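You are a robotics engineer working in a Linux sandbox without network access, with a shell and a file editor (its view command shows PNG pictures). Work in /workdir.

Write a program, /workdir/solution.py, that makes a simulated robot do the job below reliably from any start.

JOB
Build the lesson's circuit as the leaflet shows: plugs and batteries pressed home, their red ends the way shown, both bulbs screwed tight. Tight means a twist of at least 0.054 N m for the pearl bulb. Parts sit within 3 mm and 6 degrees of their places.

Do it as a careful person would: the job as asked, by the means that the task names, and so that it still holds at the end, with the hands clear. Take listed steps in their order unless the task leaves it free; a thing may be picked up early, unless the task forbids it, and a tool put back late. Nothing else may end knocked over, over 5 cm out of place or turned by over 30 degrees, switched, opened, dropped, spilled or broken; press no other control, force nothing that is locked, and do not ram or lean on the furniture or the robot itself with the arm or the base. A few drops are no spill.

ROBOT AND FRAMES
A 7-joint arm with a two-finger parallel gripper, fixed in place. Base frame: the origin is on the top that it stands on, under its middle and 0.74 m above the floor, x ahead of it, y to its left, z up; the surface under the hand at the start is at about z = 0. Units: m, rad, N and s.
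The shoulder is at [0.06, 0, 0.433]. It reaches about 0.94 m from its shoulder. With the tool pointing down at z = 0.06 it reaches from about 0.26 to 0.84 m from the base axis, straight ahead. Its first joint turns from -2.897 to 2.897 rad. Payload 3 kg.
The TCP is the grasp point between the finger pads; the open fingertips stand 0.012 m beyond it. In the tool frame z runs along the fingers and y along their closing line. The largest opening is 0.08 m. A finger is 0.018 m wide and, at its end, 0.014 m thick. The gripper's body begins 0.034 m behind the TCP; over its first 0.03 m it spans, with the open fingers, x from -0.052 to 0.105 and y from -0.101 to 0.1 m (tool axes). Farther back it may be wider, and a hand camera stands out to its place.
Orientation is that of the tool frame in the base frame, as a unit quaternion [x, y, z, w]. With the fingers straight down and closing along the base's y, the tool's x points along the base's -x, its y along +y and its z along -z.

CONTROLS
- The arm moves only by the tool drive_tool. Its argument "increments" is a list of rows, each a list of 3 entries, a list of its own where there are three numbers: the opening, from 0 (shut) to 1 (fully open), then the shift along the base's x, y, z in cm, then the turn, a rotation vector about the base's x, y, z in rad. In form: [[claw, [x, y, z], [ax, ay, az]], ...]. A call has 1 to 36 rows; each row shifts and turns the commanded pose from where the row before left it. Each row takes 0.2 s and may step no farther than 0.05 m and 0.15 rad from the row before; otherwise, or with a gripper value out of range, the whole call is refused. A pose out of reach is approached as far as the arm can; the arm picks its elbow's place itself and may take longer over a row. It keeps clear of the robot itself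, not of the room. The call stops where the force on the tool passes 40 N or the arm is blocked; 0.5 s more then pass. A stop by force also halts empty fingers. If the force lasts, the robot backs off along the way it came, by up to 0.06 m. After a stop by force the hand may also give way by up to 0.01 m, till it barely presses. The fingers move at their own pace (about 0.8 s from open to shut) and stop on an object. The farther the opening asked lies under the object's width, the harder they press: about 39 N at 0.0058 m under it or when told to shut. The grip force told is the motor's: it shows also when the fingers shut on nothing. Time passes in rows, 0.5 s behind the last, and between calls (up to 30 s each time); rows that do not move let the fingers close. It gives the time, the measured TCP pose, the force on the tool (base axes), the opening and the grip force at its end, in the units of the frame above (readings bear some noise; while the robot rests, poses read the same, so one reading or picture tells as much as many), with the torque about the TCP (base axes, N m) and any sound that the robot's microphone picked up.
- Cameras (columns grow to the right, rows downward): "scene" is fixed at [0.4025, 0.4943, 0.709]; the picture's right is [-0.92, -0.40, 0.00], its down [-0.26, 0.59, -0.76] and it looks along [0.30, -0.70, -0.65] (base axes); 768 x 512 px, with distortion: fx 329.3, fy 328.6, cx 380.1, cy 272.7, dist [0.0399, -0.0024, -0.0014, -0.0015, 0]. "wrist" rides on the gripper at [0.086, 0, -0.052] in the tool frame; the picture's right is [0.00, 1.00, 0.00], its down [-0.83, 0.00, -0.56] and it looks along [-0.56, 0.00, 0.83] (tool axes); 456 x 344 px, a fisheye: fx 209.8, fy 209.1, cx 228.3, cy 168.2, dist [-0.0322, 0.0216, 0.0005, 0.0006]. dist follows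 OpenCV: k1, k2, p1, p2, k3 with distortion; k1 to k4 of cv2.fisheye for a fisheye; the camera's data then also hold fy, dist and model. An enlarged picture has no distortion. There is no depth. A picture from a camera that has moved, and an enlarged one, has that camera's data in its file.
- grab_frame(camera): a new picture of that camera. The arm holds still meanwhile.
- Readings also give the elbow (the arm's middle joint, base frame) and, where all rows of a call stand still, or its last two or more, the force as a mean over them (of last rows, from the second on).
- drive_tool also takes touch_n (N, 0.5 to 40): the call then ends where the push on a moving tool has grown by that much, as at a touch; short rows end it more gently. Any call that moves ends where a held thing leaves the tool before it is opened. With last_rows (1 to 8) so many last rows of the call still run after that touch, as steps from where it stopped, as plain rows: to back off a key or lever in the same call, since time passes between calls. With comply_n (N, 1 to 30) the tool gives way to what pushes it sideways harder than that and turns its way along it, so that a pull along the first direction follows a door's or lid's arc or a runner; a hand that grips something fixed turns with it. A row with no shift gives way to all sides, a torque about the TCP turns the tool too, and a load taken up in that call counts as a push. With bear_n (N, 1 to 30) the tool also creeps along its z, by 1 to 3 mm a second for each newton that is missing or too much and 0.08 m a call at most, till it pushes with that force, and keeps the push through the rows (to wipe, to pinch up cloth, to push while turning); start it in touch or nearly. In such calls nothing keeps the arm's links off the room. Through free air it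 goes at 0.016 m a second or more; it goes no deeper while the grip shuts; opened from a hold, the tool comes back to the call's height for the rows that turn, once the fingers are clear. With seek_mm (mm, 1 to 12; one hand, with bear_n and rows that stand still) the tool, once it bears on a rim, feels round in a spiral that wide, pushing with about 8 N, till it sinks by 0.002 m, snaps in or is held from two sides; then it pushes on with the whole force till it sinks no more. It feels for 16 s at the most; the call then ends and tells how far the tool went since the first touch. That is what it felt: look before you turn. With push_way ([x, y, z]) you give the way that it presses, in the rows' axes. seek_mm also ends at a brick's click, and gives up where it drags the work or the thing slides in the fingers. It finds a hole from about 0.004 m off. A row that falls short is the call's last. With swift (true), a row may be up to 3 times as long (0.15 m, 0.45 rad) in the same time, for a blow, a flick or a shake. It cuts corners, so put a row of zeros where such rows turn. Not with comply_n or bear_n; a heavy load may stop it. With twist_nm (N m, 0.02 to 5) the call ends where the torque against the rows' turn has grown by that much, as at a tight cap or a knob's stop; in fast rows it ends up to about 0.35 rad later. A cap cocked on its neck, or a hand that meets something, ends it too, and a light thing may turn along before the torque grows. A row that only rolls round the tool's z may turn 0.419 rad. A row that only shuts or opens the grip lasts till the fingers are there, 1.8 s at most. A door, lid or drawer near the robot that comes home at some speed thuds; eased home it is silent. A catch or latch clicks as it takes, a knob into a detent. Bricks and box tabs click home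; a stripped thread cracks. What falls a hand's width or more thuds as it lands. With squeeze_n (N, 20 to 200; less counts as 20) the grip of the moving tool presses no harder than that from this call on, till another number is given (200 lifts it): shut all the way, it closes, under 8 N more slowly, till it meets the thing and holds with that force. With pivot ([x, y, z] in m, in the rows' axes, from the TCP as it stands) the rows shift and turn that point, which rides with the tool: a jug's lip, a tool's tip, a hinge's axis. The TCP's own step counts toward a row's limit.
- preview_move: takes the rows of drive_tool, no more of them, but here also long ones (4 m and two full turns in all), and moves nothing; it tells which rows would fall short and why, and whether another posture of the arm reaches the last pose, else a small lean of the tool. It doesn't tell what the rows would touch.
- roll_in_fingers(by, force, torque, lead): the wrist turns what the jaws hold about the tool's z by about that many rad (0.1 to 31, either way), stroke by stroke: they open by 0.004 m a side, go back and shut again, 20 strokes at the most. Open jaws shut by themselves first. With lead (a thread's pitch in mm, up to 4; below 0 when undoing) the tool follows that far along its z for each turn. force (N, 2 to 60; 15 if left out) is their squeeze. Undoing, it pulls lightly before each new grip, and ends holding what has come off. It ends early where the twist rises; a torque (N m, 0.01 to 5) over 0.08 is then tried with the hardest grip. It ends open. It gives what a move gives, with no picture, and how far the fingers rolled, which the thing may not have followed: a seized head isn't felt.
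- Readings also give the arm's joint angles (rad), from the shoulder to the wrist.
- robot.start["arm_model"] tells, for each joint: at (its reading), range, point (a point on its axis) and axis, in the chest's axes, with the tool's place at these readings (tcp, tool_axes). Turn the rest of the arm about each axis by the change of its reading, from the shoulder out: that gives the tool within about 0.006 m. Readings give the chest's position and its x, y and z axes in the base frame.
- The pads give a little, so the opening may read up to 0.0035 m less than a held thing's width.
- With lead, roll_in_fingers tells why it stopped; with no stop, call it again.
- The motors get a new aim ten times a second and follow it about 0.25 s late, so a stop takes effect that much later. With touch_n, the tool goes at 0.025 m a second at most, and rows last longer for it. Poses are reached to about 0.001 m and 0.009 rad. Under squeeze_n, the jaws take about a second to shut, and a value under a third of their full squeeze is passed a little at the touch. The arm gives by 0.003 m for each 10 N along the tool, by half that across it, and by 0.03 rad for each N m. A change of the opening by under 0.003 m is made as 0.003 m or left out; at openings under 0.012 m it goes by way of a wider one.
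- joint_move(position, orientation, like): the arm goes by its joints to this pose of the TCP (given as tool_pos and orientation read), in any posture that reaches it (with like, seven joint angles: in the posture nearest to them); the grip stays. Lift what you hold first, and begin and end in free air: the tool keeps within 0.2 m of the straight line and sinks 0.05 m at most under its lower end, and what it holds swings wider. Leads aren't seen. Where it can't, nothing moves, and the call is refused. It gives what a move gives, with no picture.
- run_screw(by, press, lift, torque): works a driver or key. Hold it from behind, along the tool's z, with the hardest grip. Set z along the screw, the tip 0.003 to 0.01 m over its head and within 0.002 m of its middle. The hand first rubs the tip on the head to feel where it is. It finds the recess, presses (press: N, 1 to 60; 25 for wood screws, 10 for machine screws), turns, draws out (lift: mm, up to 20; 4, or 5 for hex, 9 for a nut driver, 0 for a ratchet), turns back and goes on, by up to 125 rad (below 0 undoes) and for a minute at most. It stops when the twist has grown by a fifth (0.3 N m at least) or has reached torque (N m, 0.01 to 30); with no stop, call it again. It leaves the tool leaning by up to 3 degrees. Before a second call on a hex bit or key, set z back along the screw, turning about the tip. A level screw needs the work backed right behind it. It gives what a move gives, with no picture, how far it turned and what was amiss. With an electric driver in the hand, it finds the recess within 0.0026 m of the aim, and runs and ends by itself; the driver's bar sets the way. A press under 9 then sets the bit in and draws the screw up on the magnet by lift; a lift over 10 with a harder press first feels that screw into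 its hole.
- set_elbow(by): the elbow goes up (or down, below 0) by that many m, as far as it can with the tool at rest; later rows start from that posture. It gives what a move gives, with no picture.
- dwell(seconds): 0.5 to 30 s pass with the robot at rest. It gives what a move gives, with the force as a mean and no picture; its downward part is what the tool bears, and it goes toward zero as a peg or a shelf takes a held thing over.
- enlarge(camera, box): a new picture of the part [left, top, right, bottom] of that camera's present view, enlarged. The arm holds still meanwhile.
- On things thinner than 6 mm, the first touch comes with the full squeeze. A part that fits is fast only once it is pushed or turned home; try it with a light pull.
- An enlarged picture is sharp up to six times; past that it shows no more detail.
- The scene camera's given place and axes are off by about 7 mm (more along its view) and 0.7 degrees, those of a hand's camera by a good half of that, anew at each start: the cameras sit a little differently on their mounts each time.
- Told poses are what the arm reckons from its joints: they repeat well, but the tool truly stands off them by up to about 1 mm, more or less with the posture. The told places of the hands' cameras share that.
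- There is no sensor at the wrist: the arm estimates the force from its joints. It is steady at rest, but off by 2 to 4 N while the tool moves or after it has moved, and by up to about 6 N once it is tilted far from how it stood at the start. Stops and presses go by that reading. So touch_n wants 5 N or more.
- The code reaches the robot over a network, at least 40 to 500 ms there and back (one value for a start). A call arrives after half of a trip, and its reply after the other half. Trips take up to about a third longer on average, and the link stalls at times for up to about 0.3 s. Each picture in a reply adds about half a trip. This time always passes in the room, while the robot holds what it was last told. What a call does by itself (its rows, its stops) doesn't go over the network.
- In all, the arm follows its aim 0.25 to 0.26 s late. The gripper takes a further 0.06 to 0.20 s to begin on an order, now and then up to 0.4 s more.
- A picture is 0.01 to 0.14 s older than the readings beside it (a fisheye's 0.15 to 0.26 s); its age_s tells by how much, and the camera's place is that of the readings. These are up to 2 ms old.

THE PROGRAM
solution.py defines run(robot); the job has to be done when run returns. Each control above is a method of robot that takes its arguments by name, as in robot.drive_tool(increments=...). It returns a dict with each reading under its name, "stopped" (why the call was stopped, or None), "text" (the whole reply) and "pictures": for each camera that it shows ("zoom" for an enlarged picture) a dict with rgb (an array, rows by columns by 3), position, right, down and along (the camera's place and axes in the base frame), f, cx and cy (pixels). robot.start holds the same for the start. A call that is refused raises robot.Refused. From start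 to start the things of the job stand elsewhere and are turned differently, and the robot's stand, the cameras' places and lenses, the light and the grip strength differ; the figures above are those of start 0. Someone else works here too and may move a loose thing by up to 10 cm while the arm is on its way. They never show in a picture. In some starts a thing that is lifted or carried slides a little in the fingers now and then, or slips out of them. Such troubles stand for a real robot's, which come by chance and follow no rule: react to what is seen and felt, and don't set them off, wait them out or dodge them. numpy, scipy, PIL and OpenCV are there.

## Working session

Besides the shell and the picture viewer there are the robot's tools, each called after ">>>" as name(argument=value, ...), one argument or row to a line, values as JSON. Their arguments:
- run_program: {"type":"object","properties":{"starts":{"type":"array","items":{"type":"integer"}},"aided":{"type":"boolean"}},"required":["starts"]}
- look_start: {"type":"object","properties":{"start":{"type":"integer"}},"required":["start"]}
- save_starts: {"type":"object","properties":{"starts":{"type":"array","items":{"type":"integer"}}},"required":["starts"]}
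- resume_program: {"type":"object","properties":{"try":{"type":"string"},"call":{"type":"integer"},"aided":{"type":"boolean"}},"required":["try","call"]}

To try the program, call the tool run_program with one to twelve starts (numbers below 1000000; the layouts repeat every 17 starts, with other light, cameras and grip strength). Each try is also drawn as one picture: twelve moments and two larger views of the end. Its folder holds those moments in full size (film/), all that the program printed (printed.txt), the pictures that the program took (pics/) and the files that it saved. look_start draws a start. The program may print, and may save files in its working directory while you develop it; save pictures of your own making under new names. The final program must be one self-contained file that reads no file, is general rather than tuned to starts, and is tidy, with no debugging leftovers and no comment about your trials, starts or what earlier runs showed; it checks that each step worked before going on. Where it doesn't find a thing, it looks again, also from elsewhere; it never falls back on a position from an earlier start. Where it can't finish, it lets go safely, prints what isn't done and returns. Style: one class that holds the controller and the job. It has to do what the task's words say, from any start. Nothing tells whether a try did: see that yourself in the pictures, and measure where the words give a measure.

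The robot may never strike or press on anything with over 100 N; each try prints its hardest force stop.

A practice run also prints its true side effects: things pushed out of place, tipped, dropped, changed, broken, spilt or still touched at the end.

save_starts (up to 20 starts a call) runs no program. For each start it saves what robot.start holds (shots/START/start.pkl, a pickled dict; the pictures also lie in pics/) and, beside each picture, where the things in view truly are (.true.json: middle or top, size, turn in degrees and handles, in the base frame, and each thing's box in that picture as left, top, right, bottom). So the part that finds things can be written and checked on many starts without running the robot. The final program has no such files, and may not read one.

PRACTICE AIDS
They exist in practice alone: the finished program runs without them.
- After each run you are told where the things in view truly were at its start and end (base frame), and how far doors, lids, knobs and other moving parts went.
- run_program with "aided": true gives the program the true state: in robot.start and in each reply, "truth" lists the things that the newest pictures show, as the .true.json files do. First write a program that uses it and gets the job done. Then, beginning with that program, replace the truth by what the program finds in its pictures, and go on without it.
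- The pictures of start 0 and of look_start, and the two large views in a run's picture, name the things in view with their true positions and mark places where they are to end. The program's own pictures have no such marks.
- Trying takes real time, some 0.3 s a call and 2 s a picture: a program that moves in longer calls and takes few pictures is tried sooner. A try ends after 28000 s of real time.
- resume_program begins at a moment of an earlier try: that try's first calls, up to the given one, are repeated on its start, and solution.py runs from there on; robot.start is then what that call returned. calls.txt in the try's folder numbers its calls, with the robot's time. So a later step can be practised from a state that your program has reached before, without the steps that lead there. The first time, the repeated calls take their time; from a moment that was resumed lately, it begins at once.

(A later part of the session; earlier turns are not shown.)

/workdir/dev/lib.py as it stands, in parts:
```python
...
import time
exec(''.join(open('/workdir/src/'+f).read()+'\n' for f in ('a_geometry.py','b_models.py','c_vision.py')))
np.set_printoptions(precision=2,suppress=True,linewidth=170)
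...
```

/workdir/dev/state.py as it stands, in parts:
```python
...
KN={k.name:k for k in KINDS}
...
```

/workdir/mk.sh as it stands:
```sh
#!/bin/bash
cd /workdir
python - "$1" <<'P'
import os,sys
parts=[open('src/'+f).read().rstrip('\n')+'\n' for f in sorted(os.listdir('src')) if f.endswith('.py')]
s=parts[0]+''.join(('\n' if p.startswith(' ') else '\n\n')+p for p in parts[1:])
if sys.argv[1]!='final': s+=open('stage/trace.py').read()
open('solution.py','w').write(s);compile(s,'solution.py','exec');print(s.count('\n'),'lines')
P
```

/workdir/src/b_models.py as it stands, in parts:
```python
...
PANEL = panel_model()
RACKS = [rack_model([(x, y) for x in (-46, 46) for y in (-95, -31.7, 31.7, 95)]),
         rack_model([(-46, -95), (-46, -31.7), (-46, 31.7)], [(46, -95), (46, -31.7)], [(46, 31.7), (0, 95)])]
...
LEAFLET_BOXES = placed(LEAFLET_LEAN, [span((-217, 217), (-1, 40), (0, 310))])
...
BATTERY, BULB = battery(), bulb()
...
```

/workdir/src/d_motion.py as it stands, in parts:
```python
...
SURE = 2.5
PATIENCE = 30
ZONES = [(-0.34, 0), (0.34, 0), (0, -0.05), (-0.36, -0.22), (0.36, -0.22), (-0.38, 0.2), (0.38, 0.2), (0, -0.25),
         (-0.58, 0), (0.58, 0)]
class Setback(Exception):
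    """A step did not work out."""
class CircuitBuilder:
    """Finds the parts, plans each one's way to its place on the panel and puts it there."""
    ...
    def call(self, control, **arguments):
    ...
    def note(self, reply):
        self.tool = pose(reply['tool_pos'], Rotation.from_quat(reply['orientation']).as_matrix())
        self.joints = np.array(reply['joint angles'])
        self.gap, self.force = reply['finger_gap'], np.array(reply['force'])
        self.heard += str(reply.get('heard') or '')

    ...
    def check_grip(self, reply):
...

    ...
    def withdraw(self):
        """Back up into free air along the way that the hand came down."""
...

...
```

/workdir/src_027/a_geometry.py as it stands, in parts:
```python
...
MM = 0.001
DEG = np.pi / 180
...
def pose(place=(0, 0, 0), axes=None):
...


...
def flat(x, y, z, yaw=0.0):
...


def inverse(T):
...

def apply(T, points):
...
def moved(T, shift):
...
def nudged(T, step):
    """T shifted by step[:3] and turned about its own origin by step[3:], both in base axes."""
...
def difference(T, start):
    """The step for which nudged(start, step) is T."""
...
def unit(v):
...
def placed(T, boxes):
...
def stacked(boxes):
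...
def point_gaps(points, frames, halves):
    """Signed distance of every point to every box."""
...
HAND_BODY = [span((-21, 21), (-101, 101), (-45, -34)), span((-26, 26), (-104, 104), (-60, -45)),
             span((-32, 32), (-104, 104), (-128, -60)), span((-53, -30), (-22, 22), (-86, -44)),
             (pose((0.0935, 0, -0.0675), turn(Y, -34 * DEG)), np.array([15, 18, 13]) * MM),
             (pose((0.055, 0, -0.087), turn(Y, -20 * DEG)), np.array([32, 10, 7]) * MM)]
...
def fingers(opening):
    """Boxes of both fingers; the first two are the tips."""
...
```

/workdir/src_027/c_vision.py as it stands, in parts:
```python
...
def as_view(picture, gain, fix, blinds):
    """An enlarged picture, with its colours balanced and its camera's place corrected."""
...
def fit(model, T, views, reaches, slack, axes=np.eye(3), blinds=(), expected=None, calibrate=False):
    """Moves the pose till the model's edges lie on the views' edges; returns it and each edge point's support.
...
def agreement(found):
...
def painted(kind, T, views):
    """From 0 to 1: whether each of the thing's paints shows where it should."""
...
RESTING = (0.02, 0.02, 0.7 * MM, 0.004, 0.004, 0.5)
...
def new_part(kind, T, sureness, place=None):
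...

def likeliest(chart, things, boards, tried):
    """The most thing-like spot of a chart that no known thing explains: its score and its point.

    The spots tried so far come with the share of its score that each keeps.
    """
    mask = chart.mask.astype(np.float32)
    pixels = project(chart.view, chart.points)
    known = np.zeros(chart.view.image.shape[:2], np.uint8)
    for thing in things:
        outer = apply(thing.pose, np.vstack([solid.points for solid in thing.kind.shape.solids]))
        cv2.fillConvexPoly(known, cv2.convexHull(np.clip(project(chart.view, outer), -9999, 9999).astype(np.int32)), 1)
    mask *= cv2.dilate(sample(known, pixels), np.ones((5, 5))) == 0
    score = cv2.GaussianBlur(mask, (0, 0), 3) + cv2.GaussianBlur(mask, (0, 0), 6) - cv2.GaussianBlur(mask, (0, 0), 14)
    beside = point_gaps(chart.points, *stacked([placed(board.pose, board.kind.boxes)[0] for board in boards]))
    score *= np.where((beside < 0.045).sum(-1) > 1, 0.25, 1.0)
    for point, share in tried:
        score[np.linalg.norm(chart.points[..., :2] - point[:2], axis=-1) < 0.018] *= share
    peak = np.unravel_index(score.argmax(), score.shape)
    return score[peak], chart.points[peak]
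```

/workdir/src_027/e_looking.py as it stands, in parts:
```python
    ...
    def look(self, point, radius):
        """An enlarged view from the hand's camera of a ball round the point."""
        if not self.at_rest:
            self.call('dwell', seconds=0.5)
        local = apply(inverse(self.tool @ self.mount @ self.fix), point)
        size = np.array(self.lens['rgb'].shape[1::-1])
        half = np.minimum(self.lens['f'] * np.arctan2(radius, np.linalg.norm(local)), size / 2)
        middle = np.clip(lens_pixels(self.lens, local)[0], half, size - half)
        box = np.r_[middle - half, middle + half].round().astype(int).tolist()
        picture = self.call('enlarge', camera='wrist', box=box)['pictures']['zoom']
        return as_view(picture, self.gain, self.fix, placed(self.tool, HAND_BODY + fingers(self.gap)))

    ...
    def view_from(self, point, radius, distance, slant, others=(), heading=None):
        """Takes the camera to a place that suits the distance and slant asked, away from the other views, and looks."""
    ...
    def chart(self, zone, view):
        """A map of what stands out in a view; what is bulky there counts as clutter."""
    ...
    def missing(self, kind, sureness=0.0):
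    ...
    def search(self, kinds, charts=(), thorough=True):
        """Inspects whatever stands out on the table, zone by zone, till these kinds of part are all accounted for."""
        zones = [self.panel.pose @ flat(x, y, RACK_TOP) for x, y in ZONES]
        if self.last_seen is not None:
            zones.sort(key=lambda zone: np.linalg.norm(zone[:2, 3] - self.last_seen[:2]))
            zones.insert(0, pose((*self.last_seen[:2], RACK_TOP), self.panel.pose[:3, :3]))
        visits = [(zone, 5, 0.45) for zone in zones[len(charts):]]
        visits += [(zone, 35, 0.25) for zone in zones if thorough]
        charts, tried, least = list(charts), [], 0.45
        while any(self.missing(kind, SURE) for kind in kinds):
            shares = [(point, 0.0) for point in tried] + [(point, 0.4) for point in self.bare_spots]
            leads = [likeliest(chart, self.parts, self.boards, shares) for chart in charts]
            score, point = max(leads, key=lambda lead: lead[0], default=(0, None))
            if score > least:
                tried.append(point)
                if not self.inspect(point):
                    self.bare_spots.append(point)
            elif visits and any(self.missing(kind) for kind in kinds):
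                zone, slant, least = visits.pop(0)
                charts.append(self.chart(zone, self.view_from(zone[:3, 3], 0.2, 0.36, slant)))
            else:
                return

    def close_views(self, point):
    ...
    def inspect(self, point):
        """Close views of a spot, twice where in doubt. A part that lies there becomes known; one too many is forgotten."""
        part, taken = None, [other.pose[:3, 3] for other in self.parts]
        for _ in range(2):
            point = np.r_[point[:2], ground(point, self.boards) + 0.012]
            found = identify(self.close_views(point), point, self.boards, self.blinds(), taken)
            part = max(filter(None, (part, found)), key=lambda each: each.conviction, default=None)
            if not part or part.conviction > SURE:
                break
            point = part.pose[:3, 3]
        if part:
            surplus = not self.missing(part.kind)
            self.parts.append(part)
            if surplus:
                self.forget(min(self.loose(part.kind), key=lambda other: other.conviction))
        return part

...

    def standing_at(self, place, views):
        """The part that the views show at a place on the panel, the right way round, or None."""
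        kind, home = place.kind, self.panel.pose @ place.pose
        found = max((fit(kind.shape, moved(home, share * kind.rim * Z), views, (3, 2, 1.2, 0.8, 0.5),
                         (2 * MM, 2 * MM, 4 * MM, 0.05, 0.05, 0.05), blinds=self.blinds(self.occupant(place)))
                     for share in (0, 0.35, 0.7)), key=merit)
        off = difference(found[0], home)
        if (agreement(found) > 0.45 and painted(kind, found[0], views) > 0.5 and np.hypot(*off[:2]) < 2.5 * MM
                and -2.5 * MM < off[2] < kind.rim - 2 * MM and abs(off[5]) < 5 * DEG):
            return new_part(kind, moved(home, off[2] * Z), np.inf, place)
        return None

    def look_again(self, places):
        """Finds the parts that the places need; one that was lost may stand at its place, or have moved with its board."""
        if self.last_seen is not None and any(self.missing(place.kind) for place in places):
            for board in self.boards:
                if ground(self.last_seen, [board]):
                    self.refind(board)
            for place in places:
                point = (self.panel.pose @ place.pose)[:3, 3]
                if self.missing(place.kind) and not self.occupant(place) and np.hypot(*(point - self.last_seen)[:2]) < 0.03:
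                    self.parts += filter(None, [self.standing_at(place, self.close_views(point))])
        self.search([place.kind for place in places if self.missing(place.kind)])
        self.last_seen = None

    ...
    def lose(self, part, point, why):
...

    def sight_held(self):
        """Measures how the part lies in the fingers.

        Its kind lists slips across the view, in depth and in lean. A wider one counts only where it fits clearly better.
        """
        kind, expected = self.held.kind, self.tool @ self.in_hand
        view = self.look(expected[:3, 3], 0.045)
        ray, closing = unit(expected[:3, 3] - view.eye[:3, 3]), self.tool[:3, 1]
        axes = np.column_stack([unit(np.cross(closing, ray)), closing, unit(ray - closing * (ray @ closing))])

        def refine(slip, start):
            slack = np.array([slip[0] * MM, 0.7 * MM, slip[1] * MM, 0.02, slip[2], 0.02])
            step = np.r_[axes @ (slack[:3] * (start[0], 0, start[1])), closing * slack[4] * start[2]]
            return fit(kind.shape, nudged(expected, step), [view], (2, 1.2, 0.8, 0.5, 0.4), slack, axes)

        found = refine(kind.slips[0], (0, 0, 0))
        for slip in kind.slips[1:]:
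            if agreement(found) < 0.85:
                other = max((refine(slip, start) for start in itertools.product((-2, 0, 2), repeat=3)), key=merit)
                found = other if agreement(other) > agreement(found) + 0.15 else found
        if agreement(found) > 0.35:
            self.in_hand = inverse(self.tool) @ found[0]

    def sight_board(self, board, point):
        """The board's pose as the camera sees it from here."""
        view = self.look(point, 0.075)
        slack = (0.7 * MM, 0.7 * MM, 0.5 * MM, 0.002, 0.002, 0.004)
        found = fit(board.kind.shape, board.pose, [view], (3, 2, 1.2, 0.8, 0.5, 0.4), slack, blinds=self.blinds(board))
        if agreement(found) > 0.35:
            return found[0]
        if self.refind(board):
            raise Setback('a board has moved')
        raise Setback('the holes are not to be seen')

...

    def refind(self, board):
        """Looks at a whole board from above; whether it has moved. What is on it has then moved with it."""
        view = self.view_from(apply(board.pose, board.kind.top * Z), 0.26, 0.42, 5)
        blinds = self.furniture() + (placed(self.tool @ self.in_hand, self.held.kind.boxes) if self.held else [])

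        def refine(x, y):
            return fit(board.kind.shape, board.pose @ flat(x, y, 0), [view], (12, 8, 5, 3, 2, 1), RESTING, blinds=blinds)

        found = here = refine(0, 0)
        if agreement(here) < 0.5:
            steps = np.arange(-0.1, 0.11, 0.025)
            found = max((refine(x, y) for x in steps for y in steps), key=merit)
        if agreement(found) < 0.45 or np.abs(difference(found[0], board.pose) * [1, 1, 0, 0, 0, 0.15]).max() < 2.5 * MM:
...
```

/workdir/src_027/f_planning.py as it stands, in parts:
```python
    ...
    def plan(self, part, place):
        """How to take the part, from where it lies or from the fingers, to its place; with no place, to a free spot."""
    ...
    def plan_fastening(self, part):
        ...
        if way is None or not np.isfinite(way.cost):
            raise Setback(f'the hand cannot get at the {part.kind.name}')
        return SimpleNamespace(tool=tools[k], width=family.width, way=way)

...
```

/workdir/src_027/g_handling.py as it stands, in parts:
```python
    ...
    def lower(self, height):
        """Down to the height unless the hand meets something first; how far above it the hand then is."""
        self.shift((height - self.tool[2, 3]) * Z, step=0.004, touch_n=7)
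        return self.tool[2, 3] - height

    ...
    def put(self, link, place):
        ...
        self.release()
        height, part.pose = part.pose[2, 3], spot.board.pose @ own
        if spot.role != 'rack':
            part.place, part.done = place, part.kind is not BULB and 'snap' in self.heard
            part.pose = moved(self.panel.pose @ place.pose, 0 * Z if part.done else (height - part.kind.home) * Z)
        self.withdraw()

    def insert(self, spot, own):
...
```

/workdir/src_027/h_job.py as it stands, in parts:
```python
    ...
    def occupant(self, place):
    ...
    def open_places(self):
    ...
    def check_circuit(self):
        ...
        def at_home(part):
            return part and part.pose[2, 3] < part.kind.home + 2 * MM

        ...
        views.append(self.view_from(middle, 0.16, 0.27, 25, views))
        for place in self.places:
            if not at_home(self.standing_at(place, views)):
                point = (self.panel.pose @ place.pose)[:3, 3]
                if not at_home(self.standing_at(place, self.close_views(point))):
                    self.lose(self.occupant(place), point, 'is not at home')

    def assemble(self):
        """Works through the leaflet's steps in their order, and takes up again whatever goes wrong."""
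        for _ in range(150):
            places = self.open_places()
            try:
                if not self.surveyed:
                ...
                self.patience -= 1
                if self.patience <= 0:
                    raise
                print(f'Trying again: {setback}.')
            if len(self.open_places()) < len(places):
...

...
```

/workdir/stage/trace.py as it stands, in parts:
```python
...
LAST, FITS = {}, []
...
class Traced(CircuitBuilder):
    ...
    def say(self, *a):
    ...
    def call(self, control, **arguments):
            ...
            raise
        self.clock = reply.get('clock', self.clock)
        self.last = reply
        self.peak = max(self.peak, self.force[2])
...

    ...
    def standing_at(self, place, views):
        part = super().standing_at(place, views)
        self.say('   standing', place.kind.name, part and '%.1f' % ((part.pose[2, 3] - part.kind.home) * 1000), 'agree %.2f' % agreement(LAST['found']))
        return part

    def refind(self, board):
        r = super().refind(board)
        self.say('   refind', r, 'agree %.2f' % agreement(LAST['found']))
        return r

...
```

```bash
cd /workdir && python - <<'P'
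def sub(f,old,new):
    p='src/'+f; s=open(p).read(); assert s.count(old)==1,(f,old,s.count(old)); open(p,'w').write(s.replace(old,new))
# clock
sub('d_motion.py',"PATIENCE = 30\n","PATIENCE, TIME_LIMIT = 30, 5000\n")
sub('d_motion.py',"self.gap, self.force = reply['finger_gap'], np.array(reply['force'])","self.gap, self.force, self.clock = reply['finger_gap'], np.array(reply['force']), reply['clock']")
sub('h_job.py',"""                if self.patience <= 0:
                    raise
""","""                if self.patience <= 0 or self.clock > TIME_LIMIT:
                    raise
""")
sub('h_job.py',"""        for _ in range(150):
            places = self.open_places()
""","""        while self.clock < TIME_LIMIT:
            places = self.open_places()
""")
sub('h_job.py',"                if self.patience <= 0 or self.clock > TIME_LIMIT:\n","                if self.patience <= 0:\n")
# slips found at rest
sub('e_looking.py',"""            self.call('dwell', seconds=0.5)
""","""            self.check_grip(self.call('dwell', seconds=0.5))
""")
# bounded search
sub('e_looking.py',"""        charts, tried, least = list(charts), [], 0.45
        while any(self.missing(kind, SURE) for kind in kinds):
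""","""        charts, tried, least, in_vain = list(charts), [], 0.45, 0
        while any(self.missing(kind, SURE) for kind in kinds) and self.clock < TIME_LIMIT:
""")
sub('e_looking.py',"""            if score > least:
                tried.append(point)
                if not self.inspect(point):
                    self.bare_spots.append(point)
            elif visits and any(self.missing(kind) for kind in kinds):
                zone, slant, least = visits.pop(0)
""","""            if score > least and in_vain < 8:
                tried.append(point)
                part = self.inspect(point)
                in_vain = 0 if part and part.conviction > SURE else in_vain + 1
                if not part:
                    self.bare_spots.append(point)
            elif visits and any(self.missing(kind) for kind in kinds):
                (zone, slant, least), in_vain = visits.pop(0), 0
""")
sub('e_looking.py',"leads = [likeliest(chart, self.parts, self.boards, shares) for chart in charts]","leads = [likeliest(chart, self.parts, slabs, shares) for chart in charts]")
sub('e_looking.py',"""        charts, tried, least, in_vain = list(charts), [], 0.45, 0
""","""        slabs = [placed(board.pose, board.kind.boxes)[0] for board in self.boards] + placed(self.leaflet, LEAFLET_BOXES)
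        charts, tried, least, in_vain = list(charts), [], 0.45, 0
""")
sub('c_vision.py',"def likeliest(chart, things, boards, tried):","def likeliest(chart, things, slabs, tried):")
sub('c_vision.py',"""    The spots tried so far come with the share of its score that each keeps.
""","""    Gaps between the slabs are shady and count less. The spots tried so far come with the share that each keeps.
""")
sub('c_vision.py',"""    beside = point_gaps(chart.points, *stacked([placed(board.pose, board.kind.boxes)[0] for board in boards]))
    score *= np.where((beside < 0.045).sum(-1) > 1, 0.25, 1.0)
""","""    score *= np.where((point_gaps(chart.points, *stacked(slabs)) < 0.045).sum(-1) > 1, 0.25, 1.0)
""")
# parts that stand at their places
sub('e_looking.py',"""        if part:
            surplus = not self.missing(part.kind)
""","""        if part:
            for place in self.places:
                if place.kind is part.kind and not self.occupant(place):
                    self.take_stand(part, place)
            surplus = not self.missing(part.kind)
""")
old=open('src/e_looking.py').read()
a=old.index("    def standing_at(self"); b=old.index("    def look_again(self")
sub('e_looking.py',old[a:b],'''    def take_stand(self, part, place):
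        """Notes that a part stands in the holes of a place, the right way round, if its pose shows that."""
        home = self.panel.pose @ place.pose
        off = min((difference(part.pose @ turned, home) for turned in part.kind.alike), key=lambda off: off[3:] @ off[3:])
        leeway = 1.8 * MM if part.kind is BULB and off[2] > 2.5 * MM else 5 * MM
        if np.hypot(*off[:2]) < leeway and -3 * MM < off[2] < part.kind.rim - 2 * MM and np.linalg.norm(off[3:]) < 20 * DEG:
            part.place, part.pose = place, moved(home, off[:3])

    def sight_place(self, place, views):
        """The part that the views show at a place on the panel, or None."""
        kind, home = place.kind, self.panel.pose @ place.pose
        lean = 0.15 if kind is BULB else 0.05
        found = max((fit(kind.shape, moved(home, share * kind.rim * Z), views, (3, 2, 1.2, 0.8, 0.5),
                         (2 * MM, 2 * MM, 4 * MM, lean, lean, 0.05), blinds=self.blinds(self.occupant(place)))
                     for share in (0, 0.35, 0.7)), key=merit)
        if agreement(found) < 0.45 or painted(kind, found[0], views) < 0.5:
            return None
        part = new_part(kind, found[0], np.inf)
        self.take_stand(part, place)
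        return part if part.place or kind is BULB else None

''')
sub('e_looking.py',"self.parts += filter(None, [self.standing_at(place, self.close_views(point))])","self.parts += filter(None, [self.sight_place(place, self.close_views(point))])")
# held part
old=open('src/e_looking.py').read()
a=old.index("    def sight_held(self"); b=old.index("    def sight_board(self")
sub('e_looking.py',old[a:b],'''    def sight_held(self):
        """Measures how the part lies in the fingers; one that has slid far is to be laid down and gripped anew.

        Its kind lists slips across the view, in depth and in lean. A wider one counts only where it fits clearly better.
        """
        kind, expected = self.held.kind, self.tool @ self.in_hand
        view = self.look(expected[:3, 3], 0.045)
        ray, closing = unit(expected[:3, 3] - view.eye[:3, 3]), self.tool[:3, 1]
        axes = np.column_stack([unit(np.cross(closing, ray)), closing, unit(ray - closing * (ray @ closing))])

        def refine(slip, start):
            slack = np.array([slip[0] * MM, 0.7 * MM, slip[1] * MM, 0.02, slip[2], 0.02])
            step = np.r_[axes @ (slack[:3] * (start[0], 0, start[1])), closing * slack[4] * start[2]]
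            return fit(kind.shape, nudged(expected, step), [view], (2, 1.2, 0.8, 0.5, 0.4), slack, axes)

        found = refine(kind.slips[0], (0, 0, 0))
        for slip in kind.slips[1:]:
            if agreement(found) < 0.85:
                other = max((refine(slip, start) for start in itertools.product((-2, 0, 2), repeat=3)), key=merit)
                found = other if agreement(other) > agreement(found) + 0.15 else found
        slid = agreement(found) < 0.33
        if slid:
            starts = itertools.product(np.arange(-3, 3.1, 0.75), np.arange(-3, 3.1, 1.5), range(-4, 5))
            found = max((refine((7, 7, 0.25), start) for start in starts), key=merit)
            self.fumbles = max(self.fumbles, 2 if agreement(found) > 0.5 else 4)
        if agreement(found) > 0.33:
            self.in_hand = inverse(self.tool) @ found[0]
        if slid:
            raise Setback(f'the {kind.name} has slid in the fingers')

''')
old=open('src/e_looking.py').read()
a=old.index("    def refind(self")
sub('e_looking.py',old[a:],'''    def refind(self, board, views=None):
        """Measures a whole board's pose anew; whether it has moved much. What is on it has moved with it."""
        views = views or [self.view_from(apply(board.pose, board.kind.top * Z), 0.26, 0.42, 5)]
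        riders = self.riders(board)
        blinds, load = self.blinds(board, *riders), [box for part in riders for box in placed(part.pose, part.kind.boxes)]

        def refine(x, y):
            start = board.pose @ flat(x, y, 0)
            return fit(board.kind.shape, start, views, (12, 8, 5, 3, 2, 1), RESTING,
                       blinds=blinds + placed(start @ inverse(board.pose), load))

        found = here = refine(0, 0)
        if agreement(here) < 0.5:
            steps = np.arange(-0.1, 0.11, 0.025)
            found = max((refine(x, y) for x in steps for y in steps), key=merit)
        change = np.linalg.norm(difference(found[0], board.pose) * [1, 1, 0, 0, 0, 0.15])
        if agreement(found) < 0.45 or change < 1.5 * MM:
            return False
        level = flat(*found[0][:2, 3], 0, np.arctan2(found[0][1, 0], found[0][0, 0]))
        for part in riders:
            part.pose = level @ inverse(board.pose) @ part.pose
        board.pose = level
        return True
''')
sub('e_looking.py',"whether it has moved much. What is on it has moved with it.","whether it has moved. What is on it has then moved with it.")
sub('g_handling.py',"step=0.004, touch_n=7","step=0.003, touch_n=7")
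sub('g_handling.py',"""        height, part.pose = part.pose[2, 3], spot.board.pose @ own
        if spot.role != 'rack':
            part.place, part.done = place, part.kind is not BULB and 'snap' in self.heard
            part.pose = moved(self.panel.pose @ place.pose, 0 * Z if part.done else (height - part.kind.home) * Z)
        self.withdraw()
""","""        left_at, part.pose = part.pose[:3, 3], spot.board.pose @ own
        if spot.role != 'rack':
            part.place, part.done = place, part.kind is not BULB and 'snap' in self.heard
            part.pose = moved(self.panel.pose @ place.pose, (0 if part.done else max(left_at[2] - part.kind.home, 0)) * Z)
        self.withdraw()
        if np.hypot(*(left_at - part.pose[:3, 3])[:2]) > 2 * MM:
            self.refind(spot.board)
""")
sub('f_planning.py',"""            raise Setback(f'the hand cannot get at the {part.kind.name}')
""","""            self.lose(part, part.pose[:3, 3], 'is out of reach')
""")
sub('h_job.py',"""        for place in self.places:
            if not at_home(self.standing_at(place, views)):
                point = (self.panel.pose @ place.pose)[:3, 3]
                if not at_home(self.standing_at(place, self.close_views(point))):
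""","""        self.refind(self.panel, views)
        for place in self.places:
            if not at_home(self.sight_place(place, views)):
                point = (self.panel.pose @ place.pose)[:3, 3]
                if not at_home(self.sight_place(place, self.close_views(point))):
""")
sub('h_job.py',"return part and part.pose[2, 3] < part.kind.home + 2 * MM","return part and part.place and part.pose[2, 3] < part.kind.home + 2 * MM")
s=open('stage/trace.py').read()
s=s.replace("def standing_at(self, place, views):\n        part = super().standing_at(place, views)","def sight_place(self, place, views):\n        part = super().sight_place(place, views)").replace("def refind(self, board):\n        r = super().refind(board)","def refind(self, board, views=None):\n        was = board.pose\n        r = super().refind(board, views)").replace("self.say('   refind', r, 'agree %.2f' % agreement(LAST['found']))","self.say('   refind', r, 'agree %.2f' % agreement(LAST['found']), difference(LAST['found'][0], was) * 1000)").replace("part and '%.1f' % ((part.pose[2, 3] - part.kind.home) * 1000)","part and (difference(part.pose, self.panel.pose @ place.pose)[:3] * 1000, bool(part.place))")
s=s.replace("        self.clock = reply.get('clock', self.clock)\n","")
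open('stage/trace.py','w').write(s)
P
./mk.sh final && (cd dev && python names.py); python - <<'P'
import pickle
print(pickle.load(open('/workdir/shots/1/start.pkl','rb')).keys())
P
cat > dev/t21.py <<'P'
from state import *
def LOAD(f):
    return pickle.load(open(f,'rb'))
def VV(l):
    p=dict(l['pic'])
    if p['rgb'].ndim<3: p['rgb']=cv2.imdecode(p['rgb'],1)
    return as_view(p,l['gain'],l['fix'],placed(l['tool'],HAND_BODY+fingers(l['gap'])))
def mk(l,s):
    b=CircuitBuilder(SimpleNamespace(start=pickle.load(open(f'/workdir/shots/{s%17}/start.pkl','rb'))))
    b.boards=[SimpleNamespace(kind=k,pose=o,origin=o) for k,o in zip([PANEL]+RACKS,l['boards'])];b.panel=b.boards[0];b.leaflet=l['leaflet'];b.clutter=l['clutter']
    for name,T in l['parts']:
        p=new_part(KN[name],T,5)
        for pl in b.places:
            if pl.kind is p.kind and np.linalg.norm((b.panel.pose@pl.pose)[:3,3]-T[:3,3])<.012: p.place=pl;p.done=True
        b.parts.append(p)
    b.tool,b.gap=l['tool'],l['gap']
    return b
if __name__=='__main__':
    L=LOAD('l21.pkl'); g={l['n']:l for l in L}
    b=mk(g[984],21); pl=b.places[12]
    t=time.time(); print('refind',b.refind(b.panel,[VV(g[977])]),time.time()-t,difference(b.panel.pose,g[984]['boards'][0])*1000)
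    p=b.sight_place(pl,[VV(g[980]),VV(g[984])]); print(p.place,difference(p.pose,b.panel.pose@pl.pose)*1000)
    b.parts.append(p); print(say(b.plan(p,pl)))
    L=LOAD('/workdir/runs/027_start28/log.pkl'); g={l['n']:l for l in L}
    for n in (898,902):
        l=g[n]; b=mk(l,28); b.held=new_part(BATTERY,np.eye(4),5); b.parts.append(b.held); b.in_hand=l['in_hand']; b.look=lambda *a: VV(l); t=time.time()
        try: b.sight_held()
        except Setback as e: print(e,b.fumbles,difference(b.in_hand,l['in_hand'])*1000,time.time()-t)
        print(say(b.plan(b.held,None)))
P
cd dev && OMP_NUM_THREADS=1 python t21.py
```

```text
1931 lines
undefined set()
unused {None, '__init__', 'run', '_'}
self missing set() set unused set()
long []
dict_keys(['stopped', 'text', 'clock', 'tool_pos', 'orientation', 'force', 'ft_torque', 'finger_gap', 'finger_force', 'joint angles', 'elbow', 'chest position', 'chest axes', 'pictures', 'arm_model'])
refind True 0.1004018783569336 [-1.65 -0.76 -0.    0.09 -0.12 -8.75]
None [  0.32  -1.77   5.07 -89.72   1.96   0.84]
3.8 w17v1 env4
the battery has slid in the fingers 2 [ 29.9   -0.42   2.29  -0.11   0.98 -16.16] 2.4312078952789307
2.8 w13^0 pa^0
the battery has slid in the fingers 2 [ 31.73  -0.69   0.31   0.13  25.75 -18.08] 2.341796875
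3.3 w13v1 pav1
```

```bash
cd /workdir && ./mk.sh
```

```text
2098 lines
```

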